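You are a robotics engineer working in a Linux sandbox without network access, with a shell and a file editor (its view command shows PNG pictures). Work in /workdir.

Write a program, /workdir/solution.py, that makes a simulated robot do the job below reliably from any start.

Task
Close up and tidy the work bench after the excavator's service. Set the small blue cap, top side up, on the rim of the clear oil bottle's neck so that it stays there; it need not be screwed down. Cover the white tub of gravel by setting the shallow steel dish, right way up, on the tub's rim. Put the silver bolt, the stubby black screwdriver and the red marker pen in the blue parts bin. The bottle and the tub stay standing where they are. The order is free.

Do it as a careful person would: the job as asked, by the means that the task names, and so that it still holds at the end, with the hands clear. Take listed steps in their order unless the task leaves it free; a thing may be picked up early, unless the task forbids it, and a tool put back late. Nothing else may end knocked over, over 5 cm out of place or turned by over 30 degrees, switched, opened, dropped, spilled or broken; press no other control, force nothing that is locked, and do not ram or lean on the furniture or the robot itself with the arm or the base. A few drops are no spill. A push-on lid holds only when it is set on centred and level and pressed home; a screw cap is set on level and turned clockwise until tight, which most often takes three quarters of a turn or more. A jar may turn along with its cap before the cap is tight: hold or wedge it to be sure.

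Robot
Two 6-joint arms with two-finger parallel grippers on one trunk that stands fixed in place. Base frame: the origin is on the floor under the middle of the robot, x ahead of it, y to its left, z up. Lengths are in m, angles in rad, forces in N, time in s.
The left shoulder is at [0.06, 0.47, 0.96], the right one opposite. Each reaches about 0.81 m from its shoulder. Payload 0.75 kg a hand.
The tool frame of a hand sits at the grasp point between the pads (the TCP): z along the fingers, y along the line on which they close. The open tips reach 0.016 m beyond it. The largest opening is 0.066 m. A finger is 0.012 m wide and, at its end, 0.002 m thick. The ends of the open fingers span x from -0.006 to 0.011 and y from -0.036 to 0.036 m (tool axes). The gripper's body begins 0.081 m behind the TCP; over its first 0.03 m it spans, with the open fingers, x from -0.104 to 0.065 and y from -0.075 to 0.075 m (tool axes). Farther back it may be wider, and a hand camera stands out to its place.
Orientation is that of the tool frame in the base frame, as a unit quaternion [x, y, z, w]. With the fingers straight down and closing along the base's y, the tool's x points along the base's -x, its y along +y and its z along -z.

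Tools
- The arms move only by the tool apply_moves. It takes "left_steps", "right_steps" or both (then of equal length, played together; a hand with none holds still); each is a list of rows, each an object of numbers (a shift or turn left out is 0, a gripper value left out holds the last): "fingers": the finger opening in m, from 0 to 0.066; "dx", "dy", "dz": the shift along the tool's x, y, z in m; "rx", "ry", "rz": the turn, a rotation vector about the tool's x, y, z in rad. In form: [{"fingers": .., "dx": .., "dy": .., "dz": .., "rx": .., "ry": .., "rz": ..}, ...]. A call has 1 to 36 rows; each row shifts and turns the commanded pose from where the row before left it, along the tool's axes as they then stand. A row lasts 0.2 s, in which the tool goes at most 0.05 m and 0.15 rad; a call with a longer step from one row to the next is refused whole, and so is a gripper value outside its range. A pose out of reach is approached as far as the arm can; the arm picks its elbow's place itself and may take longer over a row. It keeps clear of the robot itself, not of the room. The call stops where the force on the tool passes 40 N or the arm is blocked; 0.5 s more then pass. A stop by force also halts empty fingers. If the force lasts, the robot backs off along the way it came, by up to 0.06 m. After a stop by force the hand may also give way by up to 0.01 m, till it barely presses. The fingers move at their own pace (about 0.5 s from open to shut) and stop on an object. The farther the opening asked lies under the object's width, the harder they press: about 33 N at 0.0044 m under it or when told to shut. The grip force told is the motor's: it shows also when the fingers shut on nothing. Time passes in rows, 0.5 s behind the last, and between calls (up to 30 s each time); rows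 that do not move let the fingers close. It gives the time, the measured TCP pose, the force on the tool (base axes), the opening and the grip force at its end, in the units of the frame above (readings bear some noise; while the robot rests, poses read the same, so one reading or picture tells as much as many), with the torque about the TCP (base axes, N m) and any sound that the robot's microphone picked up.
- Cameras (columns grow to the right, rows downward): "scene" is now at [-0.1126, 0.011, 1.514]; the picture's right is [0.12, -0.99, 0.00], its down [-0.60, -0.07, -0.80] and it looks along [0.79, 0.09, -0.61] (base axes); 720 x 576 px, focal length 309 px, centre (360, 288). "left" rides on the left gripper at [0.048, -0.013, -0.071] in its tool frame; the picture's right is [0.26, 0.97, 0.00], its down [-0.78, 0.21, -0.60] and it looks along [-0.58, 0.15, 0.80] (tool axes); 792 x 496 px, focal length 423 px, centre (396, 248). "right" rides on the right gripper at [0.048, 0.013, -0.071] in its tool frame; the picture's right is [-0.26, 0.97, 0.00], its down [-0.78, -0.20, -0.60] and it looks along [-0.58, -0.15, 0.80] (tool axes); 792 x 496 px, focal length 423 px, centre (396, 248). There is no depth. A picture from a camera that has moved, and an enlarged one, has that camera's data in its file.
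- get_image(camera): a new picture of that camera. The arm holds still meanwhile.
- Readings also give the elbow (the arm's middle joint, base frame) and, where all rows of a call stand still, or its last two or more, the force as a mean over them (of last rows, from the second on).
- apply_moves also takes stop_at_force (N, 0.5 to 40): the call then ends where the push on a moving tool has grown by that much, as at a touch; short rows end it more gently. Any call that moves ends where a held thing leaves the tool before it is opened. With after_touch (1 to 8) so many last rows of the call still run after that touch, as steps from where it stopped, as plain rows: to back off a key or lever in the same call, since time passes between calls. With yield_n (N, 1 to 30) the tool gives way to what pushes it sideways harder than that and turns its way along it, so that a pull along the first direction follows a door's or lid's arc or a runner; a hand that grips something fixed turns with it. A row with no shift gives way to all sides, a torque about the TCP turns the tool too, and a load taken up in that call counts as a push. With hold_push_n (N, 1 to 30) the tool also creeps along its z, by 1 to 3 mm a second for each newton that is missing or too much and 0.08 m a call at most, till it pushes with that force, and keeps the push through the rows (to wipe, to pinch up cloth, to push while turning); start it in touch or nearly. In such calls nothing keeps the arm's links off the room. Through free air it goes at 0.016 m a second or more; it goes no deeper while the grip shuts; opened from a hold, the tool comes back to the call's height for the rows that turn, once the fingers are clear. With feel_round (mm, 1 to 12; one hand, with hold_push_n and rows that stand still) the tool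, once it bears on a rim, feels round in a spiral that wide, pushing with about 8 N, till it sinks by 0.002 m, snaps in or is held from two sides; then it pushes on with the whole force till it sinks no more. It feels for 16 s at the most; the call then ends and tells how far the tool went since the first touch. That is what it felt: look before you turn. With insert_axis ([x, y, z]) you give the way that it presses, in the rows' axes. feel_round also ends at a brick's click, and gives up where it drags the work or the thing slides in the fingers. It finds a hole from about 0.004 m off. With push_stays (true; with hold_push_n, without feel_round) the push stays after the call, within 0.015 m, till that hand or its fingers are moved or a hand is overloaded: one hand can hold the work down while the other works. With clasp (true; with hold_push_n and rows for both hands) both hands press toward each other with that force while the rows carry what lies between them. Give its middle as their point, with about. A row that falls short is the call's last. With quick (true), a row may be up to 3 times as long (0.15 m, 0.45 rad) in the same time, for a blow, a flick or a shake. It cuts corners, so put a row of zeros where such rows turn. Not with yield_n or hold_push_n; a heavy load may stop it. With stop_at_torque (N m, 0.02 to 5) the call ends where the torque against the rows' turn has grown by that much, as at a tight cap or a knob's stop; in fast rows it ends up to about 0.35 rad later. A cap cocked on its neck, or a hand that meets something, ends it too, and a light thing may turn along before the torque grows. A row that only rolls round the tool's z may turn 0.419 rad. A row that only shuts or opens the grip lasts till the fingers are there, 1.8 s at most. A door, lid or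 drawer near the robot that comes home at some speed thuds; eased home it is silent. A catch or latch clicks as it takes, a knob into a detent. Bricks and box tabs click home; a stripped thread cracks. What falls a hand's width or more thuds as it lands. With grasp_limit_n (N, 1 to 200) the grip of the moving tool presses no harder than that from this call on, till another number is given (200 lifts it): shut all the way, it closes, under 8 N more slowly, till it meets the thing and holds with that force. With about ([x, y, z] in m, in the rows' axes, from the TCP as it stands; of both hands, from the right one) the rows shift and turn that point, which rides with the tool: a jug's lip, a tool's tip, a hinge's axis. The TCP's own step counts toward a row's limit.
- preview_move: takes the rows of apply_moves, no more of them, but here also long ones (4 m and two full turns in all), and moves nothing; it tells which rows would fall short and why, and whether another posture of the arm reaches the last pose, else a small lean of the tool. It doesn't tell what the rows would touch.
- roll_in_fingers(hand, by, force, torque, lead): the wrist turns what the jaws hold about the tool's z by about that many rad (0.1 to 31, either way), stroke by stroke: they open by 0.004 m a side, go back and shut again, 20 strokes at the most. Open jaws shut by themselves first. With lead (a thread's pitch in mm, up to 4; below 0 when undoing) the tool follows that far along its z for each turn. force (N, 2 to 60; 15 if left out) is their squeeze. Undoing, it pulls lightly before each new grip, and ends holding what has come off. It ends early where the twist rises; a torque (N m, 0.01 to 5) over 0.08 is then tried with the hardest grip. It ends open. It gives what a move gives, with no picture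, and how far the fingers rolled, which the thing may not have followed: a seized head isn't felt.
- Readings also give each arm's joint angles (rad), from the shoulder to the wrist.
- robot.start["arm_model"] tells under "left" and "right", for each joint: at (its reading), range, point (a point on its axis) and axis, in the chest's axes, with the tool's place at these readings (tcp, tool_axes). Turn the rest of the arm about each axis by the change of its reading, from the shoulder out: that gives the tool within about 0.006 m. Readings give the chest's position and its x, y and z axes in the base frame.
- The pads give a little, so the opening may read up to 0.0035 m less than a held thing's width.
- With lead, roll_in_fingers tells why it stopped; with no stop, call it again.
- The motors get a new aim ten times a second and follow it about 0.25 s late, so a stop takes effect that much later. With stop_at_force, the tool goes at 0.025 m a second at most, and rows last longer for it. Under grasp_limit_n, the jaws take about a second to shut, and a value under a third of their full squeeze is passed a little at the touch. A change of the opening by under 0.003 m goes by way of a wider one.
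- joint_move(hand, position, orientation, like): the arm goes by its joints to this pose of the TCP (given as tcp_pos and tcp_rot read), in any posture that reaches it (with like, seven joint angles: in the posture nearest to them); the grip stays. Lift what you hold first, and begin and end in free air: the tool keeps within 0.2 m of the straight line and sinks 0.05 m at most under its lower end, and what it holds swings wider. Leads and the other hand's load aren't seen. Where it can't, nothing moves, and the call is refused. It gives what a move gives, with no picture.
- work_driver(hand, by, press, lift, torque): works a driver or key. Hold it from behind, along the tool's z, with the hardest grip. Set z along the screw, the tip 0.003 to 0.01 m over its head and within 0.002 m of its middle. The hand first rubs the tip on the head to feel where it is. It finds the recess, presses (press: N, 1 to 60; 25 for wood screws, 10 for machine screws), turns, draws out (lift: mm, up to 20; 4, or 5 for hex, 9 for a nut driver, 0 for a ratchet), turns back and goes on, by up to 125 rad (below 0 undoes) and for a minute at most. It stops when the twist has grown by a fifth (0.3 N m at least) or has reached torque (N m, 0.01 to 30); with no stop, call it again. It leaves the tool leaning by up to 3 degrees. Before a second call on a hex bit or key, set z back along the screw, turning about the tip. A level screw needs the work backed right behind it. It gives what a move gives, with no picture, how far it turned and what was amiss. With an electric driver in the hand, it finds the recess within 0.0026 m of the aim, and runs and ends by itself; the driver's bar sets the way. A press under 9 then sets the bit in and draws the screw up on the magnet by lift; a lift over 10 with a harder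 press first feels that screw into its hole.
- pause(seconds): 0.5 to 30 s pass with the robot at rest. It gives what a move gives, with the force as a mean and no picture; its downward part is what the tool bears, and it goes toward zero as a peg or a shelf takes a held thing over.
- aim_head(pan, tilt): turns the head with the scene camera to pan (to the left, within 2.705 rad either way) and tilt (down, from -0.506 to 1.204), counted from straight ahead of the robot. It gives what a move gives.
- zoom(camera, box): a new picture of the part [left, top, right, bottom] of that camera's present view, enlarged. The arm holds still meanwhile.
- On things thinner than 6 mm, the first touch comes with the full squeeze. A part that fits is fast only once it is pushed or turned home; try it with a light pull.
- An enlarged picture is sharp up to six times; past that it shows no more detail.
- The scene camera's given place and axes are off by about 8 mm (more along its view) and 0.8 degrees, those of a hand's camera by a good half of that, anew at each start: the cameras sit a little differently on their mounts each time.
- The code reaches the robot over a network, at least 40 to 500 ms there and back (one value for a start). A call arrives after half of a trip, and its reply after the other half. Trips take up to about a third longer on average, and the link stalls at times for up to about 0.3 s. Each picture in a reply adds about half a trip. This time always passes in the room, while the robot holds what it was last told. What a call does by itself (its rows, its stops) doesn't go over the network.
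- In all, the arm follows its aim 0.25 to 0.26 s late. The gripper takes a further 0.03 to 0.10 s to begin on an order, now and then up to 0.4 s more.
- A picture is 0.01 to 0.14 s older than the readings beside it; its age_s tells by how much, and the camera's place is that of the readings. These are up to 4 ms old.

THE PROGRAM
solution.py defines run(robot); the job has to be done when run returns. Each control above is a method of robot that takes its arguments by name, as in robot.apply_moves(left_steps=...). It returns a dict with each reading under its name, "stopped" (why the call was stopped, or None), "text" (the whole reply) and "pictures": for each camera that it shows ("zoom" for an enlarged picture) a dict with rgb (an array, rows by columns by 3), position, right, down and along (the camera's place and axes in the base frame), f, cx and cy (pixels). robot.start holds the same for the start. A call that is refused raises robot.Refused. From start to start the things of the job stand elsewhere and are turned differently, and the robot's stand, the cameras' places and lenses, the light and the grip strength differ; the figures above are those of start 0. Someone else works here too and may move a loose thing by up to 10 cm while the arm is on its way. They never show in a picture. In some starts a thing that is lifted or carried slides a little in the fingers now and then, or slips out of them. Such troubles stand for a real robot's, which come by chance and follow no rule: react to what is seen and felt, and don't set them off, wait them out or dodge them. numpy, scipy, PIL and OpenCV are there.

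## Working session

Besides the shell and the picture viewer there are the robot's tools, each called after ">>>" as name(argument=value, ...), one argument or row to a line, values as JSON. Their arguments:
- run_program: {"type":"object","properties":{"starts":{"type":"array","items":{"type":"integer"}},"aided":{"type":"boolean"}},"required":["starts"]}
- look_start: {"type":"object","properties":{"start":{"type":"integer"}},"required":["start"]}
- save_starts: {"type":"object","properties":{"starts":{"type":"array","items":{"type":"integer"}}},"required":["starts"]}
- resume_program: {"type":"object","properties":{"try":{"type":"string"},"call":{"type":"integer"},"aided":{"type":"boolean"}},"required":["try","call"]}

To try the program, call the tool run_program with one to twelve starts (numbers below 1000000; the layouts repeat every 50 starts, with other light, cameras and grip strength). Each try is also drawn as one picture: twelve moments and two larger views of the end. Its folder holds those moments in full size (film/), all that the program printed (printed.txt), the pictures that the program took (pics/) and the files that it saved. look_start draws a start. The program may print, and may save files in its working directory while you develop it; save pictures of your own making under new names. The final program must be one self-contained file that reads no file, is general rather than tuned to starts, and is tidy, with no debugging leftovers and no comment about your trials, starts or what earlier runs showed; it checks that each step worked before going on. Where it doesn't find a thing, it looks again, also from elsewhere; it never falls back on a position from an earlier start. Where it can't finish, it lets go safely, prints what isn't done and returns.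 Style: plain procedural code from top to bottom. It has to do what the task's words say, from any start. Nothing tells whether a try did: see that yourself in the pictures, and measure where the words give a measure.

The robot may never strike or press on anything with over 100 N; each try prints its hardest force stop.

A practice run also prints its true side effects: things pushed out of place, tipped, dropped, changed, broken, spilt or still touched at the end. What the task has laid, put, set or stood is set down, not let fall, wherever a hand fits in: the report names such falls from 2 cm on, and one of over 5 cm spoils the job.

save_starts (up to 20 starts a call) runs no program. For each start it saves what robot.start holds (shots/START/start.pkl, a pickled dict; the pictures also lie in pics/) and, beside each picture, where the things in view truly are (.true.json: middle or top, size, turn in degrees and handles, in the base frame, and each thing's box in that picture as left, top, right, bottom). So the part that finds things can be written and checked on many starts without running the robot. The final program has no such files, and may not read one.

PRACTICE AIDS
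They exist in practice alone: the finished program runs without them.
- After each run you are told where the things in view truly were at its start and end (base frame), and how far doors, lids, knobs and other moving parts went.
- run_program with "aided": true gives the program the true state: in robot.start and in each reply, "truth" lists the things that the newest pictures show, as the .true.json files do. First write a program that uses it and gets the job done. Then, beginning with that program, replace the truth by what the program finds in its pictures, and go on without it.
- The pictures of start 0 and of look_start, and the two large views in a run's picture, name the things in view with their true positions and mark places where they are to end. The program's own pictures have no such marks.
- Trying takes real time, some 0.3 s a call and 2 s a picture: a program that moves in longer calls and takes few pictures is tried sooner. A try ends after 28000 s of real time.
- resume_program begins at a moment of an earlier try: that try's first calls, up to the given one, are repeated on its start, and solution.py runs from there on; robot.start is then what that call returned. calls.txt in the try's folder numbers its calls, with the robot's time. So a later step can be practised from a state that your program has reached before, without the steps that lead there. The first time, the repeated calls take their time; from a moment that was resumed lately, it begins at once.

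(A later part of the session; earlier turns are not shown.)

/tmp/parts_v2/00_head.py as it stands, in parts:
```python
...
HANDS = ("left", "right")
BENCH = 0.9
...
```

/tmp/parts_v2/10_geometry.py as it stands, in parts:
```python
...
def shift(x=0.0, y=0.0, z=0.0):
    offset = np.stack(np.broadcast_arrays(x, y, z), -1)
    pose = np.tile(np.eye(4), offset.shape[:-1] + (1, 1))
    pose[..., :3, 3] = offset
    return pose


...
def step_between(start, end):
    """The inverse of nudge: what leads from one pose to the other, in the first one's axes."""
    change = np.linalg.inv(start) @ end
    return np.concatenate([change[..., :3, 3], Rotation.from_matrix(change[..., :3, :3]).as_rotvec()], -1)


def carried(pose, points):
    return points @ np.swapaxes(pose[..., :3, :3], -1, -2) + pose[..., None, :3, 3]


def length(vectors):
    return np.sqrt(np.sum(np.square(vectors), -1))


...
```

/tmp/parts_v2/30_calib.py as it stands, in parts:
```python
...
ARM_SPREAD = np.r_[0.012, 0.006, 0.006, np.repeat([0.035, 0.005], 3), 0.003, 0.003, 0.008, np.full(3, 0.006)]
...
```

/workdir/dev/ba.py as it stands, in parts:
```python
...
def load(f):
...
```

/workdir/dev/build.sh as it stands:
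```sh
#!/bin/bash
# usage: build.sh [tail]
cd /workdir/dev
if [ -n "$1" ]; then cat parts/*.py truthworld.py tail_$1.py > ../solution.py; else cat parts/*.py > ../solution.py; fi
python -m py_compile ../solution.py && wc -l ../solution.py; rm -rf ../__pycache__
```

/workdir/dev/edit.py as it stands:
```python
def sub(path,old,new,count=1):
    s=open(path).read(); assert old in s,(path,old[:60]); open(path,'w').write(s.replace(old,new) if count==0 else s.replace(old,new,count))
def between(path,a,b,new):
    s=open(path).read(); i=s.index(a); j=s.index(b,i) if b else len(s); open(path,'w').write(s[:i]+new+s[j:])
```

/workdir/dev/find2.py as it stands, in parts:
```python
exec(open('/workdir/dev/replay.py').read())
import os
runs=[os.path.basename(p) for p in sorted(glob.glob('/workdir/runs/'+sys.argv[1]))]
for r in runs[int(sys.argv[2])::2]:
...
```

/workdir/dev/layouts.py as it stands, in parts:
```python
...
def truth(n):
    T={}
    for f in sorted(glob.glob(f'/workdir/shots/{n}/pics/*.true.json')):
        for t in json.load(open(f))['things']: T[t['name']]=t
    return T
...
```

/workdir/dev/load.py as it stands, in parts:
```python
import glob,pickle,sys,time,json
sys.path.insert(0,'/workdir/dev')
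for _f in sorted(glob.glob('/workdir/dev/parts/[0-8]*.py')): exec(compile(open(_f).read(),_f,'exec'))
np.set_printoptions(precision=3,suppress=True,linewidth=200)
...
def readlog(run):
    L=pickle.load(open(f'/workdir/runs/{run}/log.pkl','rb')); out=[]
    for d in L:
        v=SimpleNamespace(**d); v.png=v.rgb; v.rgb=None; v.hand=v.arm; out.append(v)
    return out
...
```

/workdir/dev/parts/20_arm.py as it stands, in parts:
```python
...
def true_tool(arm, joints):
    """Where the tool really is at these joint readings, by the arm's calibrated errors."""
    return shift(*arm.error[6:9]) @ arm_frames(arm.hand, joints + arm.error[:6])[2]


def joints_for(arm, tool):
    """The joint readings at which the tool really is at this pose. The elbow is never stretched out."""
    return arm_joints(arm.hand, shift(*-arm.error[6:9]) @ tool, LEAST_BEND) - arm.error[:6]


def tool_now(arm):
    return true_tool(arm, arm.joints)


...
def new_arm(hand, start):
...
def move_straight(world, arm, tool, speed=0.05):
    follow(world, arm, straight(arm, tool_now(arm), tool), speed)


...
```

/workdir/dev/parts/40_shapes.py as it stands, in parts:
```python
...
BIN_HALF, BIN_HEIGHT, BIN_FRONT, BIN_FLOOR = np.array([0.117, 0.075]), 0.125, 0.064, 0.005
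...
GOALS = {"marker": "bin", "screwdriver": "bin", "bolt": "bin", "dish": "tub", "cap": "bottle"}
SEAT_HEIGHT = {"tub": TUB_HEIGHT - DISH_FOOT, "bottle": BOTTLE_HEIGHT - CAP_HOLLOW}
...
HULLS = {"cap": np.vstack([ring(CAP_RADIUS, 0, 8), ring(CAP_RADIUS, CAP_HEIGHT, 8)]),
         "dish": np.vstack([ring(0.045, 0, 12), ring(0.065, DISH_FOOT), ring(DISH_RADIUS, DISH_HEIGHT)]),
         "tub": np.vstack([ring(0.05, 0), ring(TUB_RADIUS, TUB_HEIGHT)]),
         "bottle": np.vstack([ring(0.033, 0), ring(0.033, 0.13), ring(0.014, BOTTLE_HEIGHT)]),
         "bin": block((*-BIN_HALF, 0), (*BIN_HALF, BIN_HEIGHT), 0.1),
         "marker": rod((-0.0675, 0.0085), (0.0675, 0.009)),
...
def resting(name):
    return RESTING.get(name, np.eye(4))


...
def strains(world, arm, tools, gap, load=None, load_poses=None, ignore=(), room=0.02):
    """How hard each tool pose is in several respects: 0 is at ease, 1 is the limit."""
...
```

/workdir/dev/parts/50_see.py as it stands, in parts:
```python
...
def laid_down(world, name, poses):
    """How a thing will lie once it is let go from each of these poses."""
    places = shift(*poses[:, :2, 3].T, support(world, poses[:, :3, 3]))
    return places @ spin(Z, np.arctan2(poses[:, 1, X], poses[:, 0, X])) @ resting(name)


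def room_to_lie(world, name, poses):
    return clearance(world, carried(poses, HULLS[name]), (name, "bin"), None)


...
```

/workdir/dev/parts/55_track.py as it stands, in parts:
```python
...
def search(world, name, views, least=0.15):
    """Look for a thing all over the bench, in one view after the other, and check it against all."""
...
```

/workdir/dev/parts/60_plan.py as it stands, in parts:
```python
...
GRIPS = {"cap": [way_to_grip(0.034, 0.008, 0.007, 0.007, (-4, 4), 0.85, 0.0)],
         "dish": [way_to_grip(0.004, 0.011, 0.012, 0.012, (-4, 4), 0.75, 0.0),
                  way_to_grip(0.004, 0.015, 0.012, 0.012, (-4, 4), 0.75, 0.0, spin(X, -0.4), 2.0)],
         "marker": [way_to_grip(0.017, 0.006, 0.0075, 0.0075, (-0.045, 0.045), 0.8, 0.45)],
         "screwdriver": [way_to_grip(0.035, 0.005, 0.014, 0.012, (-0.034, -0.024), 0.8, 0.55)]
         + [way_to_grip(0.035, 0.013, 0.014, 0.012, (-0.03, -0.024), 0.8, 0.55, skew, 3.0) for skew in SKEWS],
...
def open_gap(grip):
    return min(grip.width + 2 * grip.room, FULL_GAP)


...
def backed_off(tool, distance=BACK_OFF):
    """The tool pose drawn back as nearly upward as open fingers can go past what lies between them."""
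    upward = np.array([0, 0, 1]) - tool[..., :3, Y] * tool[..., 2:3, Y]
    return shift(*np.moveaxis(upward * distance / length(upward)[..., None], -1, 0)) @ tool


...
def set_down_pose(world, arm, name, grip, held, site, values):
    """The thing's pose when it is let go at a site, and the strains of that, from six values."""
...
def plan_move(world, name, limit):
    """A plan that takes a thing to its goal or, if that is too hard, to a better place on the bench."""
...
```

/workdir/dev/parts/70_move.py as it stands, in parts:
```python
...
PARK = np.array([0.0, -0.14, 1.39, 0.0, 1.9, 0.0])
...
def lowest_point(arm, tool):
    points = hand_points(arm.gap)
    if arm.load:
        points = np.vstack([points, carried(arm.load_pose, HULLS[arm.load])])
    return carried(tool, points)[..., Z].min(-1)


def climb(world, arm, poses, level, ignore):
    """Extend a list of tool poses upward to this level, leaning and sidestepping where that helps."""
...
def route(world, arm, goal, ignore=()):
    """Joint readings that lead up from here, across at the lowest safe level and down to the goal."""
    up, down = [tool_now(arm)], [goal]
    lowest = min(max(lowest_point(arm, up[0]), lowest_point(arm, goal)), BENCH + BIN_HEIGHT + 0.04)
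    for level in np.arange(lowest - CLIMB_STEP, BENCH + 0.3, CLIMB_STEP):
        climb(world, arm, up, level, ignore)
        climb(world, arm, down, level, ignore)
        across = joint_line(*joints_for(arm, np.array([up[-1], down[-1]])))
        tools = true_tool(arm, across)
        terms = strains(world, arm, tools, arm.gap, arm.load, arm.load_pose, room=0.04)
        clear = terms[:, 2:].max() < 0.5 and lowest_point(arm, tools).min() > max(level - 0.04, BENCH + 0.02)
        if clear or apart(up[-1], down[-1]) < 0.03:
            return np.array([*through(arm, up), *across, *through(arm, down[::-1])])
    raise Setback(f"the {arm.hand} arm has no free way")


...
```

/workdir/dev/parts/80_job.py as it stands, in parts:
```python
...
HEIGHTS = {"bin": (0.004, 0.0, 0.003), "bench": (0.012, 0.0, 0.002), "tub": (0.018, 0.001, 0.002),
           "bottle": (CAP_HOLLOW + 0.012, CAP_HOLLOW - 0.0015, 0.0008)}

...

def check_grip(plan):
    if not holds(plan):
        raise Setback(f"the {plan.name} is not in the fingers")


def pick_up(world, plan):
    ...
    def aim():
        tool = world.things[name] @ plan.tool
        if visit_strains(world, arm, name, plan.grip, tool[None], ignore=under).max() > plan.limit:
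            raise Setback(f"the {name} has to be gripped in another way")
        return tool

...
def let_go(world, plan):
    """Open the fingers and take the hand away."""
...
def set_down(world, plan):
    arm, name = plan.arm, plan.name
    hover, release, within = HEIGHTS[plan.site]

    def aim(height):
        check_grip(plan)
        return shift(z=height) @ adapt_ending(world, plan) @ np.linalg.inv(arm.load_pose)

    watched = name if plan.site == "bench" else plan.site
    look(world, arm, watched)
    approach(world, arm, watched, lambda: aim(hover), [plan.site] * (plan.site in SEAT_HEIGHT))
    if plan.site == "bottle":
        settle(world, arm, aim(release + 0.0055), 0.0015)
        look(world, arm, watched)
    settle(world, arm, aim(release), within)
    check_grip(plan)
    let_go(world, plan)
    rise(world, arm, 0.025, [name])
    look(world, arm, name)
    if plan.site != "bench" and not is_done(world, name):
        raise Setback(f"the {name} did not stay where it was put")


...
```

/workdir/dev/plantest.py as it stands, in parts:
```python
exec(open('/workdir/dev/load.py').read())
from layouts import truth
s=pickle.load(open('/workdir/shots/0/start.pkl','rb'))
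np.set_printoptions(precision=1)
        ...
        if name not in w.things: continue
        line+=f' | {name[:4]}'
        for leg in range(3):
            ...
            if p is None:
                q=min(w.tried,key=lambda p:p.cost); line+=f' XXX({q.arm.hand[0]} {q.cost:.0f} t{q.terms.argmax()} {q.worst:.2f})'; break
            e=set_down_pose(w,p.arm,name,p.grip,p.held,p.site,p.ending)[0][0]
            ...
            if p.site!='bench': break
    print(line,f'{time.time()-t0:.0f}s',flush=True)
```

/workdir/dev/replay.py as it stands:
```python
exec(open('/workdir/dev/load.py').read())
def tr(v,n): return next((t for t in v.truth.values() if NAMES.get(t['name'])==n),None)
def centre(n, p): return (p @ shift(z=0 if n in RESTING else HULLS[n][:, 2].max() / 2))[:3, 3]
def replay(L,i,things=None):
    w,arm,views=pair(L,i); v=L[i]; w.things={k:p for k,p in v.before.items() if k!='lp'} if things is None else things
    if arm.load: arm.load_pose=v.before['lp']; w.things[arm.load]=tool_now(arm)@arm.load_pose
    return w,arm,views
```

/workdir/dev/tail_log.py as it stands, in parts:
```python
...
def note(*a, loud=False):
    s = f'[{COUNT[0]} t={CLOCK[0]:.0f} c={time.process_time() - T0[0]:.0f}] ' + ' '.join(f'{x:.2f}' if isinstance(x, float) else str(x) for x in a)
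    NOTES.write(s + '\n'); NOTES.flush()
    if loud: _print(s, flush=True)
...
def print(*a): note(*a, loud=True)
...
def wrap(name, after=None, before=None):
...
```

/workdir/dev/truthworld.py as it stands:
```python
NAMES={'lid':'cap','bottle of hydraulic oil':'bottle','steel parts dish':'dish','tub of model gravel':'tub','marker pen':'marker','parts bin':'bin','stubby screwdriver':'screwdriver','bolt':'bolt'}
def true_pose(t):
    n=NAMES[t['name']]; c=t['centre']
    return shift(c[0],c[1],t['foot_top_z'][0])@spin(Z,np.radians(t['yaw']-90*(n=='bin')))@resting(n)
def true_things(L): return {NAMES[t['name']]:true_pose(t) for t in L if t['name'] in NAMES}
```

```bash
cd /workdir/dev; python - <<'EOF'
import sys; sys.path.insert(0,'/workdir/dev')
from edit import *
P='/workdir/dev/parts/'
sub(P+'70_move.py','''        clear = terms[:, 2:].max() < 0.5 and lowest_point(arm, tools).min() > max(level - 0.04, BENCH + 0.02)
''','''        floor = np.clip(level - 0.04, BENCH + 0.02, BENCH + 0.15)
        clear = terms[:, 2:].max() < 0.5 and lowest_point(arm, tools).min() > floor
''')
EOF
cat > routetest.py <<'EOF'
exec(open('/workdir/dev/load.py').read())
from layouts import truth
s=pickle.load(open('/workdir/shots/0/start.pkl','rb'))
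np.set_printoptions(precision=1)
def go(w,arm,goal,ignore):
    try: path=route(w,arm,goal,ignore)
    except Setback:
        arm.joints=joints_for(arm,goal); return ' NOWAY'
    T=true_tool(arm,path); S=strains(w,arm,T,arm.gap,arm.load,arm.load_pose,ignore); arm.joints=path[-1]
    m=S.max(0); out=''
    for k,x in enumerate(m):
        if x>1.04: out+=f' !{"RJCBL"[k]}{x:.2f}'
    step=np.abs(np.diff(path,axis=0)).max() if len(path)>1 else 0
    if step>0.15: out+=f' !jump{step:.2f}'
    return out
for n in eval(sys.argv[1]):
    w=SimpleNamespace(things=true_things(truth(n).values()),random=np.random.default_rng(n),arms={h:new_arm(h,s) for h in HANDS},lost=set(),second_legs={}); t0=time.time(); line=f'{n:2d}'
    for a in w.arms.values(): a.joints=PARK; a.error=np.r_[w.random.normal(size=9)*ARM_SPREAD[:9],np.zeros(6)]
    w.free_area=ConvexHull(np.vstack([carried(p,HULLS[k])[:,:2] for k,p in w.things.items()]))
    for name in GOALS:
        if name not in w.things: continue
        line+=f' | {name[:4]}'
        for leg in range(3):
            p=plan_move(w,name,1.3)
            if p is None:
                q=min(w.tried,key=lambda p:p.cost); line+=f' XXX({q.arm.hand[0]} {q.cost:.0f} t{q.terms.argmax()} {q.worst:.2f})'; break
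            arm=p.arm
            for o in w.arms.values():
                if o is not arm and np.abs(o.joints-PARK).max()>.1: line+=go(w,o,true_tool(o,PARK),())
            e=set_down_pose(w,arm,name,p.grip,p.held,p.site,p.ending)[0][0]
            line+=f' {arm.hand[0]}{p.cost:.1f}'+('g%d'%[g is p.grip for g in GRIPS[name]].index(True)).replace('g0','')+('>' if p.site=='bench' else '')
            arm.gap=open_gap(p.grip); T=w.things[name]@p.tool
            line+=go(w,arm,backed_off(T),[name])
            arm.joints=joints_for(arm,shift(z=.025)@T); arm.load,arm.load_pose,arm.gap=name,p.held,p.grip.width
            line+=go(w,arm,shift(z=HEIGHTS[p.site][0])@e@np.linalg.inv(p.held),[p.site]*(p.site in SEAT_HEIGHT)).lower()
            arm.load=None; arm.gap=open_gap(p.grip); arm.joints=joints_for(arm,backed_off(e@np.linalg.inv(p.held)))
            if p.site=='bin':
                line+=f' f{(e[2,3]-BENCH-BIN_FLOOR-resting(name)[2,3])*1000:.0f}'
                e=laid_down(w,name,e[None]); line+='S'*int(room_to_lie(w,name,e)[0]<0); e=e[0]
            w.things[name]=e
            U=[tool_now(arm)]; climb(w,arm,U,lowest_point(arm,U[0])+.025,[name]); arm.joints=joints_for(arm,U[-1])
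            if p.site!='bench': break
    print(line,f'{time.time()-t0:.0f}s',flush=True)
EOF
(timeout 3000 python routetest.py 'range(0,40,2)' > /tmp/ra.txt 2>&1 &) ; (timeout 3000 python routetest.py 'range(1,40,2)' > /tmp/rb.txt 2>&1 &); sleep 575; cat /tmp/ra.txt /tmp/rb.txt
```

```text
 0 | mark l4.1 f11 | scre l3.3 f7 | bolt l1.1 f2 | dish l1.1 | cap r0.0 22s
 2 | mark l14.4> l12.0 !r1.07 !c1.12 f14 | scre l5.1 !C1.04 !c1.22 f7 | bolt !C1.14 r21.2> l17.2 !r1.07 !c1.14 f38 | dish r0.7 | cap r0.0 255s
 4 | mark l3.0 f8 | scre l0.6 f3 | bolt l1.6 f5 | dish l0.8 | cap r0.0 23s
 6 | mark l4.6 f16 | scre l0.5 f2 | bolt l1.6 f3 | dish l1.0 | cap r0.0 20s
 8 | mark l2.0 !l1.09 f5 | scre l1.1 f5 | bolt l1.1 f3 | dish l0.1 | cap r0.1 20s
10 | mark l2.6 f9 | scre l0.7 f3 | bolt l1.7 f8 | dish r0.8 | cap r0.0 19s
12 | mark l2.3 f5 | scre l0.7 f4 | bolt l1.3 f3 | dish r0.5 | cap r0.0 27s
14 | mark l2.5 !l1.08 f4 | scre l1.0 f4 | bolt l1.6 f3 | dish l0.4 | cap r0.1 18s
16 | mark l2.7 f8 | scre l0.6 f3 | bolt l1.3 f3 | dish l2.2> r0.0 | cap r0.0 95s
18 | mark l2.2 f2 | scre l0.9 f4 | bolt l0.6 f2 | dish l0.0 | cap r0.0 35s
 1 | mark l2.6 f8 | scre l0.7 f3 | bolt l3.1 f10 | dish r0.2 | cap r0.2 25s
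 3 | mark l2.4 !l1.13 f4 | scre l0.7 f4 | bolt l0.6 f2 | dish r0.5 | cap r0.1 25s
 5 | mark l2.7 f12 | scre l4.1 f11 | bolt l1.9 f5 | dish r1.5 | cap r0.0 21s
 7 | mark l2.2 !l1.05 f5 | scre l0.6 f4 | bolt l1.5 f2 | dish r0.5 | cap r0.0 21s
 9 | mark l2.3 f4 | scre l1.1 f6 | bolt r3.5> l1.3 f2 | dish r0.0 | cap r0.0 57s
11 | mark l2.8 f9 | scre l0.7 f3 | bolt l2.5 f11 | dish r0.8 | cap r0.0 18s
13 | mark l3.4 f8 | scre l1.3 f5 | bolt l1.1 f4 | dish l0.4 | cap r0.4 22s
15 | mark l2.6 !l1.12 f6 | scre l1.7 f9 | bolt l3.5 f6 | dish r0.6 | cap r0.0 18s
17 | mark l3.7 f12 | scre l4.7 f17 | bolt l4.1 f9 | dish r0.7 | cap r0.1 21s
19 | mark l2.4 f6 | scre l1.5 f3 | bolt l3.9g1 !R1.06 f3 | dish l0.9 | cap r0.3 41s
21 | mark l2.8 f6 | scre l1.1 f3 | bolt l3.9 f9 | dish l2.1 | cap r0.0 22s
23 | mark l2.5 f5 | scre l0.9 f4 | bolt l1.1 f2 | dish l1.7 | cap r0.3 22s
25 | mark l2.3 !l1.06 f4 | scre l0.8 f3 | bolt l0.6 f2 | dish l2.5> r0.0 | cap r0.0 36s
27 | mark l3.6 f15 | scre l3.7 f11 | bolt l0.9 f2 | dish l2.7> r0.2 | cap r0.0 54s
29 | mark l3.6 f10 | scre l0.9 f3 | bolt l1.5 f2 | dish l2.4> r0.0 | cap r0.0 65s
31 | mark l2.6 !l1.05 f7 | scre l0.7 f4 | bolt l1.0 f3 | dish l0.5 | cap r0.0 45s
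```

```bash
cd /workdir/dev; python - <<'EOF'
import sys; sys.path.insert(0,'/workdir/dev')
from edit import *
P='/workdir/dev/parts/'
sub(P+'80_job.py','CAP_HOLLOW - 0.0015, 0.0008)','CAP_HOLLOW + 0.001, 0.0008)')
sub(P+'80_job.py','aim(release + 0.0055)','aim(release + 0.003)')
sub(P+'80_job.py','''    check_grip(plan)
    let_go(world, plan)
    rise''','''    check_grip(plan)
    if plan.site == "bottle":
        move_straight(world, arm, shift(z=-0.0055) @ tool_now(arm), 0.015)
    let_go(world, plan)
    rise''')
EOF
cat > tail_capx.py <<'EOF'
exec(open('/workdir/dev/tail_log.py').read()) if False else None
EOF
cat tail_log.py > tail_capx.py; cat >> tail_capx.py <<'EOF'
def next_plan(world, tries):
    if tries['cap'] < 6 and 'cap' not in world.lost:
        tries['cap'] += 1
        return plan_move(world, 'cap', 1.3)
wrap('move_straight', lambda r, w, arm, tool, speed=0: speed == 0.015 and note('    push', step_between(tool, tool_now(arm))[:3] * 1000))
EOF
./build.sh capx; sleep 200; cat /tmp/ra.txt /tmp/rb.txt | awk '$1>=32 || ($1>18 && $1%2==0)'
```

```text
1533 ../solution.py
20 | mark l2.4 f4 | scre l0.6 f4 | bolt l1.7 f3 | dish r0.5 | cap r0.0 46s
22 | mark l2.5 !l1.09 f8 | scre l0.8 f4 | bolt l0.6 f2 | dish r0.6 | cap r1.4 33s
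24 | mark l2.6 f8 | scre l0.8 f3 | bolt l1.8 f4 | dish r0.6 | cap r0.1 57s
26 | mark l2.4 f6 | scre l1.0 f5 | bolt l3.1 f11 | dish r0.0 | cap r0.0 49s
33 | mark l5.9> l2.4 f6 | scre l5.2 f10 | bolt l6.3g2 f8 | dish l3.2 !r1.17 | cap r0.1 230s
35 | mark l2.6 f7 | scre l0.8 f4 | bolt l1.4 f3 | dish r0.4 | cap r0.1 37s
```

>>> run_program(
  starts=[21,19,9,30],
  aided=true,
)

```text
start 21: the program ran to its end; ended at 369 s after 219 calls; force stops 0; side effects: none; picture: runs/018_start21/film.png
truly, at the start (base frame, m): lid middle [0.54, -0.4, 0.908], turned -90.0 degrees; bottle of hydraulic oil middle [0.504, -0.307, 0.994], turned 34.0 degrees; steel parts dish middle [0.62, 0.06, 0.921], turned -90.0 degrees; tub of model gravel middle [0.422, -0.161, 0.943], turned -34.0 degrees; marker pen middle [0.446, 0.43, 0.909], turned 75.0 degrees; parts bin middle [0.57, 0.247, 0.962], turned 100.0 degrees; stubby screwdriver middle [0.393, 0.191, 0.916], turned -70.0 degrees; bolt middle [0.41, -0.014, 0.909], turned 19.0 degrees; kitchen scale tare button middle [0.634, 0.455, 0.919], slid to -0.0 (shut 0.0, open 0.002)
truly, at the end (base frame, m): lid middle [0.499, -0.311, 1.086], turned -122.0 degrees; bottle of hydraulic oil middle [0.499, -0.311, 0.994], turned 34.0 degrees; steel parts dish middle [0.62, 0.06, 0.921], turned -90.0 degrees; tub of model gravel middle [0.422, -0.161, 0.943], turned -34.0 degrees; marker pen middle [0.446, 0.43, 0.909], turned 75.0 degrees; parts bin middle [0.57, 0.247, 0.962], turned 100.0 degrees; stubby screwdriver middle [0.393, 0.191, 0.916], turned -70.0 degrees; bolt middle [0.41, -0.014, 0.909], turned 19.0 degrees
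truly, parts that move: kitchen scale tare button slides from 0 (shut) to 2 (open) mm: -0 at the start, -0 to -0 on the way, -0 at the end; left bench drawer slides from 0 (shut) to 340 (open) mm: 0 at the start, 0 to 0 on the way, 0 at the end; charger start key slides from 0 (shut) to 2 (open) mm: -0 at the start, -0 to -0 on the way, -0 at the end; right bench drawer slides from 0 (shut) to 340 (open) mm: 0 at the start, 0 to 0 on the way, 0 at the end; oil flow dial turns from -120 (shut) to 120 (open) degrees: 0 at the start, 0 to 0 on the way, 0 at the end; transmitter power switch slides from -12 (shut) to 0 (open) mm: -0 at the start, -0 to -0 on the way, -0 at the end; right stick turns from 0 (shut) to 25 (open) degrees: 0 at the start, 0 to 0 on the way, 0 at the end; right stick sideways turns from 0 (shut) to 25 (open) degrees: -0 at the start, -0 to -0 on the way, -0 at the end
[219 t=368 c=100] Not done: the marker is not in the bin.
[219 t=368 c=100] Not done: the screwdriver is not in the bin.
[219 t=368 c=100] Not done: the bolt is not in the bin.
[219 t=368 c=100] Not done: the dish is not on the tub.
[219 t=368 c=100] end: real 748 views 84

start 19: the program ran to its end; ended at 573 s after 266 calls; force stops 0; side effects: none; picture: runs/018_start19/film.png
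truly, at the start (base frame, m): lid middle [0.54, -0.4, 0.908], turned -90.0 degrees; bottle of hydraulic oil middle [0.576, -0.252, 0.994], turned -12.0 degrees; steel parts dish middle [0.646, 0.05, 0.921], turned -92.0 degrees; tub of model gravel middle [0.45, 0.0, 0.943], turned 95.0 degrees; marker pen middle [0.526, 0.554, 0.909], turned 150.0 degrees; parts bin middle [0.534, 0.281, 0.962], turned -78.0 degrees; stubby screwdriver middle [0.394, 0.12, 0.916], turned 165.0 degrees; bolt middle [0.507, 0.15, 0.909], turned 163.0 degrees
truly, at the end (base frame, m): lid middle [0.572, -0.253, 1.086], turned 144.0 degrees; bottle of hydraulic oil middle [0.572, -0.253, 0.994], turned -15.0 degrees; steel parts dish middle [0.646, 0.05, 0.921], turned -92.0 degrees; tub of model gravel middle [0.45, 0.0, 0.943], turned 95.0 degrees; marker pen middle [0.526, 0.554, 0.909], turned 150.0 degrees; parts bin middle [0.534, 0.281, 0.962], turned -78.0 degrees; stubby screwdriver middle [0.394, 0.12, 0.916], turned 165.0 degrees; bolt middle [0.507, 0.15, 0.909], turned 163.0 degrees
truly, parts that move: kitchen scale tare button slides from 0 (shut) to 2 (open) mm: -0 at the start, -0 to -0 on the way, -0 at the end; left bench drawer slides from 0 (shut) to 340 (open) mm: 0 at the start, 0 to 0 on the way, 0 at the end; charger start key slides from 0 (shut) to 2 (open) mm: -0 at the start, -0 to -0 on the way, -0 at the end; right bench drawer slides from 0 (shut) to 340 (open) mm: 0 at the start, 0 to 0 on the way, 0 at the end; oil flow dial turns from -120 (shut) to 120 (open) degrees: 0 at the start, 0 to 0 on the way, 0 at the end; transmitter power switch slides from -12 (shut) to 0 (open) mm: -0 at the start, -0 to -0 on the way, -0 at the end; right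 stick turns from 0 (shut) to 25 (open) degrees: 0 at the start, 0 to 0 on the way, 0 at the end; right stick sideways turns from 0 (shut) to 25 (open) degrees: -0 at the start, -0 to -0 on the way, -0 at the end
[142 t=303 c=73] Setback: the cap did not stay where it was put.
[209 t=445 c=95] Setback: the cap did not stay where it was put.
[266 t=572 c=111] Not done: the marker is not in the bin.
[266 t=572 c=111] Not done: the screwdriver is not in the bin.
[266 t=572 c=111] Not done: the bolt is not in the bin.
[266 t=572 c=111] Not done: the dish is not on the tub.
[266 t=572 c=111] end: real 1041 views 102

start 9: the program ran to its end; ended at 600 s after 263 calls; force stops 0; side effects: none; picture: runs/018_start9/film.png
truly, at the start (base frame, m): lid middle [0.49, -0.55, 0.908], turned -90.0 degrees; bottle of hydraulic oil middle [0.529, -0.434, 0.994], turned -85.0 degrees; steel parts dish middle [0.57, -0.09, 0.921], turned -90.0 degrees; tub of model gravel middle [0.43, -0.298, 0.943], turned -105.0 degrees; marker pen middle [0.367, 0.395, 0.909], turned 82.0 degrees; parts bin middle [0.486, 0.146, 0.962], turned 91.0 degrees; stubby screwdriver middle [0.341, 0.008, 0.916], turned -17.0 degrees; bolt middle [0.366, -0.187, 0.909], turned 164.0 degrees
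truly, at the end (base frame, m): lid middle [0.529, -0.434, 1.086], turned -28.0 degrees; bottle of hydraulic oil middle [0.529, -0.434, 0.994], turned -85.0 degrees; steel parts dish middle [0.57, -0.09, 0.921], turned -90.0 degrees; tub of model gravel middle [0.43, -0.298, 0.943], turned -105.0 degrees; marker pen middle [0.367, 0.395, 0.909], turned 82.0 degrees; parts bin middle [0.486, 0.146, 0.962], turned 91.0 degrees; stubby screwdriver middle [0.341, 0.008, 0.916], turned -17.0 degrees; bolt middle [0.366, -0.187, 0.909], turned 164.0 degrees; right bench drawer middle [0.468, -0.42, 0.789], slid to 0.0 (shut 0.0, open 0.34)
truly, parts that move: right bench drawer slides from 0 (shut) to 340 (open) mm: 0 at the start, 0 to 0 on the way, 0 at the end; left bench drawer slides from 0 (shut) to 340 (open) mm: 0 at the start, 0 to 0 on the way, 0 at the end; kitchen scale tare button slides from 0 (shut) to 2 (open) mm: -0 at the start, -0 to -0 on the way, -0 at the end; charger start key slides from 0 (shut) to 2 (open) mm: -0 at the start, -0 to -0 on the way, -0 at the end; oil flow dial turns from -120 (shut) to 120 (open) degrees: 0 at the start, 0 to 0 on the way, 0 at the end; transmitter power switch slides from -12 (shut) to 0 (open) mm: -0 at the start, -0 to -0 on the way, -0 at the end; right stick turns from 0 (shut) to 25 (open) degrees: 0 at the start, 0 to 0 on the way, 0 at the end; right stick sideways turns from 0 (shut) to 25 (open) degrees: -0 at the start, -0 to -0 on the way, -0 at the end
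[79 t=195 c=47] Setback: the cap did not stay where it was put.
[114 t=279 c=58] Setback: the cap did not stay where it was put.
[153 t=365 c=70] Setback: the cap did not stay where it was put.
[180 t=413 c=80] Setback: the cap did not stay where it was put.
[218 t=481 c=92] Setback: the cap did not stay where it was put.
[263 t=596 c=103] Not done: the marker is not in the bin.
[263 t=596 c=103] Not done: the screwdriver is not in the bin.
[263 t=596 c=103] Not done: the bolt is not in the bin.
[263 t=596 c=103] Not done: the dish is not on the tub.
[263 t=596 c=103] end: real 1054 views 94

start 30: the program ran to its end; ended at 478 s after 218 calls; force stops 0; side effects: none; picture: runs/018_start30/film.png
truly, at the start (base frame, m): lid middle [0.54, -0.35, 0.908], turned -90.0 degrees; bottle of hydraulic oil middle [0.45, -0.316, 0.994], turned 3.0 degrees; steel parts dish middle [0.618, 0.119, 0.921], turned 169.0 degrees; tub of model gravel middle [0.554, -0.156, 0.943], turned -153.0 degrees; marker pen middle [0.461, 0.521, 0.909], turned 175.0 degrees; parts bin middle [0.587, 0.328, 0.962], turned 90.0 degrees; stubby screwdriver middle [0.446, 0.177, 0.916], turned -179.0 degrees; bolt middle [0.416, 0.102, 0.909], turned -52.0 degrees; kitchen scale tare button middle [0.634, 0.505, 0.919], slid to -0.0 (shut 0.0, open 0.002); left bench drawer middle [0.518, 0.365, 0.789], slid to 0.0 (shut 0.0, open 0.34)
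truly, at the end (base frame, m): lid middle [0.446, -0.321, 1.09], turned 100.0 degrees; bottle of hydraulic oil middle [0.449, -0.317, 0.994], turned 3.0 degrees; steel parts dish middle [0.618, 0.119, 0.921], turned 169.0 degrees; tub of model gravel middle [0.554, -0.156, 0.943], turned -153.0 degrees; marker pen middle [0.461, 0.521, 0.909], turned 175.0 degrees; parts bin middle [0.587, 0.328, 0.962], turned 90.0 degrees; stubby screwdriver middle [0.446, 0.177, 0.916], turned -179.0 degrees; bolt middle [0.416, 0.102, 0.909], turned -52.0 degrees; left bench drawer middle [0.518, 0.365, 0.789], slid to 0.0 (shut 0.0, open 0.34)
truly, parts that move: kitchen scale tare button slides from 0 (shut) to 2 (open) mm: -0 at the start, -0 to -0 on the way, -0 at the end; left bench drawer slides from 0 (shut) to 340 (open) mm: 0 at the start, 0 to 0 on the way, 0 at the end; right bench drawer slides from 0 (shut) to 340 (open) mm: 0 at the start, 0 to 0 on the way, 0 at the end; oil flow dial turns from -120 (shut) to 120 (open) degrees: 0 at the start, 0 to 0 on the way, 0 at the end; transmitter power switch slides from -12 (shut) to 0 (open) mm: -0 at the start, -0 to -0 on the way, -0 at the end; right stick turns from 0 (shut) to 25 (open) degrees: 0 at the start, 0 to 0 on the way, 0 at the end; right stick sideways turns from 0 (shut) to 25 (open) degrees: -0 at the start, -0 to -0 on the way, -0 at the end; right track lever turns from 0 (shut) to 25 (open) degrees: 0 at the start, 0 to 0 on the way, 0 at the end
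[198 t=428 c=85] Setback: the cap did not stay where it was put.
[209 t=466 c=89] Setback: the cap is not between the fingers.
[218 t=477 c=90] Not done: the marker is not in the bin.
[218 t=477 c=90] Not done: the screwdriver is not in the bin.
[218 t=477 c=90] Not done: the bolt is not in the bin.
[218 t=477 c=90] Not done: the dish is not on the tub.
[218 t=477 c=90] Not done: the cap is not on the bottle.
[218 t=477 c=90] end: real 850 views 82
```

```bash
cd /workdir/dev; pkill -f routetest; cat /tmp/ra.txt /tmp/rb.txt | awk '$1>=36 || ($1>26 && $1%2==0)'; cat > capstat.py <<'EOF'
exec(open('/workdir/dev/replay.py').read())
import os,re
np.set_printoptions(precision=1,floatmode='fixed',sign=' ')
for run in [os.path.basename(p) for pat in sys.argv[1:] for p in sorted(glob.glob('/workdir/runs/'+pat))]:
    L=readlog(run); N=open(f'/workdir/runs/{run}/notes.txt').read().split('\n'); print(run)
    for k,l in enumerate(N):
        if 'fingers 50.0' in l and ('settle' in N[k-1] or 'push' in N[k-1]):
            j=k-1
            while 'look' not in N[j]: j-=1
            if 'bottle' not in N[j]: continue
            i=int(re.search(r'look (\d+)',N[j])[1]); v=L[i]; a=SimpleNamespace(hand=v.hand,**v.arms[v.hand]); T=tool_now(a)[:3,:3]
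            e=(centre('cap',v.things['cap'])-tr(v,'cap')['centre'])-(centre('bottle',v.things['bottle'])-tr(v,'bottle')['centre'])
            S=[T@np.array(re.search(r'\[([^\]]*)\]$',x)[1].split(),float) for x in N[j+1:k]]
            n=L[i+2]; off=np.subtract(tr(n,'cap')['centre'],tr(n,'bottle')['centre'])*1000
            true=-e*1000+sum(S[-2:] if 'push' in N[k-1] else S[-1:])
            print(f' {i:3d} est err',e*1000,'res',*S,'=> off %.1f'%length(true[:2]),true[:2],'tilt',tr(v,'cap')['tilt'],'yaw',(tr(v,'cap')['yaw']-tr(v,'bottle')['yaw'])%360,'lean %.0f'%np.degrees(np.arccos(-T[2,2])),'y',T[:2,1],'->',tr(n,'cap')['tilt'],off[:2] if tr(n,'cap')['tilt']>2 else '')
EOF
python capstat.py '018*' '01[67]*'
```

```text
28 | mark l4.3 f10 | scre l1.4 f3 | bolt l6.4 f14 | dish l2.8> r0.1 | cap r0.1 211s
30 | mark l3.0 f9 | scre l0.8 f4 | bolt l2.2 f3 | dish l2.1> r0.0 | cap r0.1 119s
32 | mark l2.4 f3 | scre l0.9 f3 | bolt l2.7 f2 | dish l3.6> r0.0 | cap r0.1 69s
34 | mark l2.7 f8 | scre l0.9 f4 | bolt l1.5 f4 | dish r0.1 | cap r0.0 18s
36 | mark l4.1 f7 | scre l2.0 f6 | bolt l4.0> l1.8 f3 | dish l1.0 | cap r0.1 73s
38 | mark l3.9 f5 | scre l3.2 f8 | bolt l5.7 !c1.05 f13 | dish l2.1 | cap r5.0 207s
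37 | mark l3.9 f9 | scre l3.5 f5 | bolt l2.4 f8 | dish r0.3 | cap r0.6 37s
39 | mark l2.2 !l1.06 f6 | scre l0.6 f4 | bolt l2.3 f8 | dish l0.6 | cap r0.0 26s
018_start19
  27 est err [-0.3  0.2  0.9] res [-0.5  0.1  0.4] [-0.4 -0.1  4.8] => off 0.6 [-0.5 -0.2] tilt 3 yaw 261.0 lean 36 y [ 0.2 -1.0] -> 0 
  37 est err [ 0.3 -0.2  1.2] res [ 0.6 -0.2 -0.1] [-0.3 -1.0  5.5] => off 1.1 [ 0.0 -1.1] tilt 1 yaw 258.0 lean 38 y [ 0.1 -1.0] -> 23 [ 3.0 -2.0]
  51 est err [-1.9 -1.0  4.1] res [-0.4 -0.8 -6.0] [-1.9 -0.3  4.0] => off 0.4 [-0.4 -0.0] tilt 17 yaw 226.0 lean 38 y [ 0.2 -1.0] -> 19 [ 1.0 -1.0]
  65 est err [-0.0  0.3  1.5] res [-0.1  0.8 -0.1] [-0.3 -0.0  5.4] => off 0.6 [-0.3  0.5] tilt 1 yaw 197.0 lean 35 y [ 0.2 -1.0] -> 0 
  77 est err [-0.1  1.0  1.2] res [-0.5 -0.4 -0.6] [-0.4 -0.0  5.4] => off 1.7 [-0.9 -1.4] tilt 2 yaw 199.0 lean 37 y [ 0.1 -1.0] -> 24 [ 2.0 -3.0]
  97 est err [ 0.6  0.5  0.6] res [-0.1  0.6  0.5] [-0.0 -0.4  4.6] => off 0.7 [-0.7 -0.3] tilt 3 yaw 159.0 lean 37 y [ 0.2 -1.0] -> 0 
018_start21
  27 est err [ 0.3 -0.7  0.1] res [ 0.0  0.4 -0.4] [-0.5  0.0  3.8] => off 1.3 [-0.7  1.1] tilt 1 yaw 162.0 lean 19 y [ 0.6 -0.8] -> 0 
  37 est err [ 1.2 -0.5 -0.8] res [ 0.4 -0.7  0.2] [-0.3 -0.8  4.0] => off 1.5 [-1.1 -1.0] tilt 0 yaw 163.0 lean 18 y [ 0.7 -0.7] -> 0 
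  47 est err [ 1.0 -0.6 -0.6] res [ 0.2  0.1 -0.0] [ 0.4 -0.6  0.9] => off 0.4 [-0.4  0.1] tilt 0 yaw 162.0 lean 17 y [ 0.6 -0.8] -> 0 
  59 est err [ 1.5 -1.1  0.2] res [ 0.1  0.5  0.8] [-0.3 -0.3  1.4] => off 2.2 [-1.7  1.3] tilt 1 yaw 205.0 lean 17 y [ 0.6 -0.8] -> 0 
  69 est err [ 1.2 -0.1 -0.3] res [-0.4  0.6  0.2] [ 0.4  0.1  1.9] => off 1.5 [-1.2  0.9] tilt 3 yaw 207.0 lean 20 y [ 0.7 -0.7] -> 0 
  79 est err [ 1.5 -1.0 -0.2] res [ 0.5 -0.1  0.7] [-0.8 -0.1  2.8] => off 2.0 [-1.8  0.7] tilt 1 yaw 205.0 lean 16 y [ 0.6 -0.8] -> 0 
018_start30
  27 est err [ 0.0 -1.4  0.3] res [-0.3 -0.0  0.1] [ 0.1 -0.0 -1.0] => off 1.4 [-0.3  1.3] tilt 2 yaw 149.0 lean 20 y [-0.2 -1.0] -> 0 
  39 est err [ 0.8  0.1 -1.3] res [-0.1  0.3  0.0] [-0.6 -0.9  3.4] => off 1.7 [-1.6 -0.7] tilt 1 yaw 195.0 lean 3 y [ 0.7 -0.7] -> 0 
  51 est err [ 0.6 -0.2 -0.5] res [-0.7  0.0  0.1] [ 0.5  0.2  0.5] => off 0.9 [-0.8  0.4] tilt 0 yaw 135.0 lean 3 y [-0.1 -1.0] -> 0 
  61 est err [-0.1 -0.0 -0.8] res [ 0.6 -0.2  0.8] [-0.4  0.0  3.4] => off 0.3 [ 0.3 -0.2] tilt 0 yaw 136.0 lean 2 y [ 0.0 -1.0] -> 0 
  73 est err [ 0.4  0.8 -0.6] res [-0.7  0.4 -0.1] [-1.1 -0.7  3.8] => off 2.5 [-2.2 -1.1] tilt 1 yaw 93.0 lean 2 y [ 0.0 -1.0] -> 29 [-3.0 -4.0]
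018_start9
  27 est err [ 0.5 -0.6  0.7] res [-0.2  0.1  0.1] [-1.1 -0.5  4.5] => off 1.9 [-1.9  0.2] tilt 0 yaw 326.0 lean 16 y [-0.3 -1.0] -> 28 [-2.0  4.0]
  39 est err [ 0.7 -0.3  1.0] res [-0.7 -0.1 -0.9] [ 0.1 -0.3  5.2] => off 1.3 [-1.3 -0.1] tilt 1 yaw 28.0 lean 15 y [ 0.4 -0.9] -> 20 [-2.0  1.0]
  51 est err [ 0.2 -0.3 -0.3] res [ 0.5 -0.5  1.9] [-0.3  0.1  2.1] => off 0.2 [-0.0 -0.2] tilt 1 yaw 77.0 lean 17 y [-0.3 -1.0] -> 22 [-1.0  3.0]
  63 est err [ 0.7 -0.2 -0.0] res [ 0.1 -0.0 -0.8] [-0.9  0.4  5.0] => off 1.6 [-1.5  0.6] tilt 1 yaw 74.0 lean 16 y [-0.2 -1.0] -> 35 [-4.0  5.0]
  77 est err [-0.0 -0.2  0.3] res [ 0.6  0.1 -0.8] [-0.7 -0.3  5.1] => off 0.2 [-0.2 -0.1] tilt 1 yaw 117.0 lean 16 y [-0.2 -1.0] -> 24 [-1.0  4.0]
  89 est err [ 0.6 -0.4  0.1] res [ 0.7 -0.3 -0.5] [-2.2 -0.4  4.7] => off 2.1 [-2.1 -0.3] tilt 2 yaw 58.0 lean 18 y [-0.3 -1.0] -> 0 
016_start13
  99 est err [-0.0 -0.6  1.3] res [-0.2  0.0 -0.0] => off 0.7 [-0.2  0.6] tilt 0 yaw 266.0 lean 31 y [ 0.3 -0.9] -> 0 
016_start19
  69 est err [-0.1 -0.1  1.5] res [-0.2  0.2  1.4] => off 0.3 [-0.2  0.3] tilt 6 yaw 303.0 lean 38 y [ 0.1 -1.0] -> 0 
016_start4
  97 est err [-0.7  0.0  0.3] res [ 0.3  0.2 -0.7] => off 1.0 [ 1.0  0.1] tilt 1 yaw 262.0 lean 1 y [ 0.8  0.5] -> 0 
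016_start9
 113 est err [ 0.5  0.4  0.3] res [ 0.2  0.0  0.7] => off 0.4 [-0.2 -0.4] tilt 1 yaw 284.0 lean 16 y [-0.3 -1.0] -> 23 [-1.0  3.0]
 125 est err [ 1.2 -0.7  0.3] res [-0.1 -0.5  0.5] => off 1.2 [-1.2  0.2] tilt 2 yaw 314.0 lean 15 y [-0.2 -1.0] -> 0 
017_start17
 139 est err [-0.3  0.2 -1.6] res [-0.2 -0.2  2.3] => off 0.4 [ 0.1 -0.4] tilt 8 yaw 2.0 lean 38 y [-0.0 -1.0] -> 0 
017_start19
  69 est err [ 0.3 -0.2  1.1] res [ 0.3  0.0  1.6] => off 0.2 [ 0.1  0.2] tilt 1 yaw 248.0 lean 31 y [ 0.1 -1.0] -> 20 [ 3.0 -1.0]
  87 est err [ 0.2 -0.1  0.1] res [-0.4  0.2  0.7] => off 0.7 [-0.6  0.3] tilt 9 yaw 251.0 lean 40 y [ 0.2 -1.0] -> 0 
017_start2
  87 est err [ 1.2 -0.2 -1.7] res [ 0.4 -0.3 -0.8] => off 0.8 [-0.8 -0.1] tilt 2 yaw 264.0 lean 2 y [-0.2  1.0] -> 0 
017_start21
 103 est err [ 0.1  0.1 -1.1] res [ 0.1 -0.3  0.5] => off 0.4 [-0.1 -0.4] tilt 0 yaw 153.0 lean 16 y [ 0.6 -0.8] -> 21 [ 0.0 -3.0]
 115 est err [ 0.7 -0.5 -0.3] res [-0.5 -0.0 -0.3] => off 1.3 [-1.2  0.4] tilt 5 yaw 159.0 lean 20 y [ 0.6 -0.8] -> 0 
017_start28
  95 est err [ 0.4 -0.5  0.2] res [-0.4 -0.2  1.3] => off 0.9 [-0.9  0.3] tilt 2 yaw 71.0 lean 23 y [ 0.1 -1.0] -> 0 
017_start29
 111 est err [-0.2  0.6  1.1] res [ 0.3  0.1  2.3] => off 0.7 [ 0.5 -0.5] tilt 1 yaw 43.0 lean 10 y [ 0.6 -0.8] -> 0 
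```

```bash
cd /workdir/dev; ls; cat build.sh; wc -l parts/*; ls /workdir /workdir/tries 2>/dev/null | head -80
```

```text
aligned.pkl
anchor.py
anchor2.py
ba.pkl
ba.py
ba2.pkl
binview.py
build.sh
cache1.py
capstat.py
chk0.py
collect.py
edit.py
errmodel.py
find1.py
find2.py
fit1.py
fit2.py
fit3.py
fit4.py
fit5.py
geo.py
handgrid.py
kin.py
lag.py
layouts.py
load.py
loadtest.py
loc1.py
look1.py
ortho1.py
ov.py
parts
plantest.py
profiles.py
reg.py
replay.py
routetest.py
sheet.py
show.sh
stress.py
survey_design.py
tail_capx.py
tail_lag.py
tail_log.py
tail_survey.py
tail_truth.py
tips0.py
truthworld.py
#!/bin/bash
# usage: build.sh [tail]
cd /workdir/dev
if [ -n "$1" ]; then cat parts/*.py truthworld.py tail_$1.py > ../solution.py; else cat parts/*.py > ../solution.py; fi
python -m py_compile ../solution.py && wc -l ../solution.py; rm -rf ../__pycache__
   24 parts/00_head.py
   79 parts/10_geometry.py
  144 parts/20_arm.py
  179 parts/30_calib.py
  128 parts/40_shapes.py
  289 parts/50_see.py
  121 parts/55_track.py
  175 parts/60_plan.py
  109 parts/70_move.py
  196 parts/80_job.py
 1444 total
/workdir:
dev
pics
runs
shots
solution.py
start0
```

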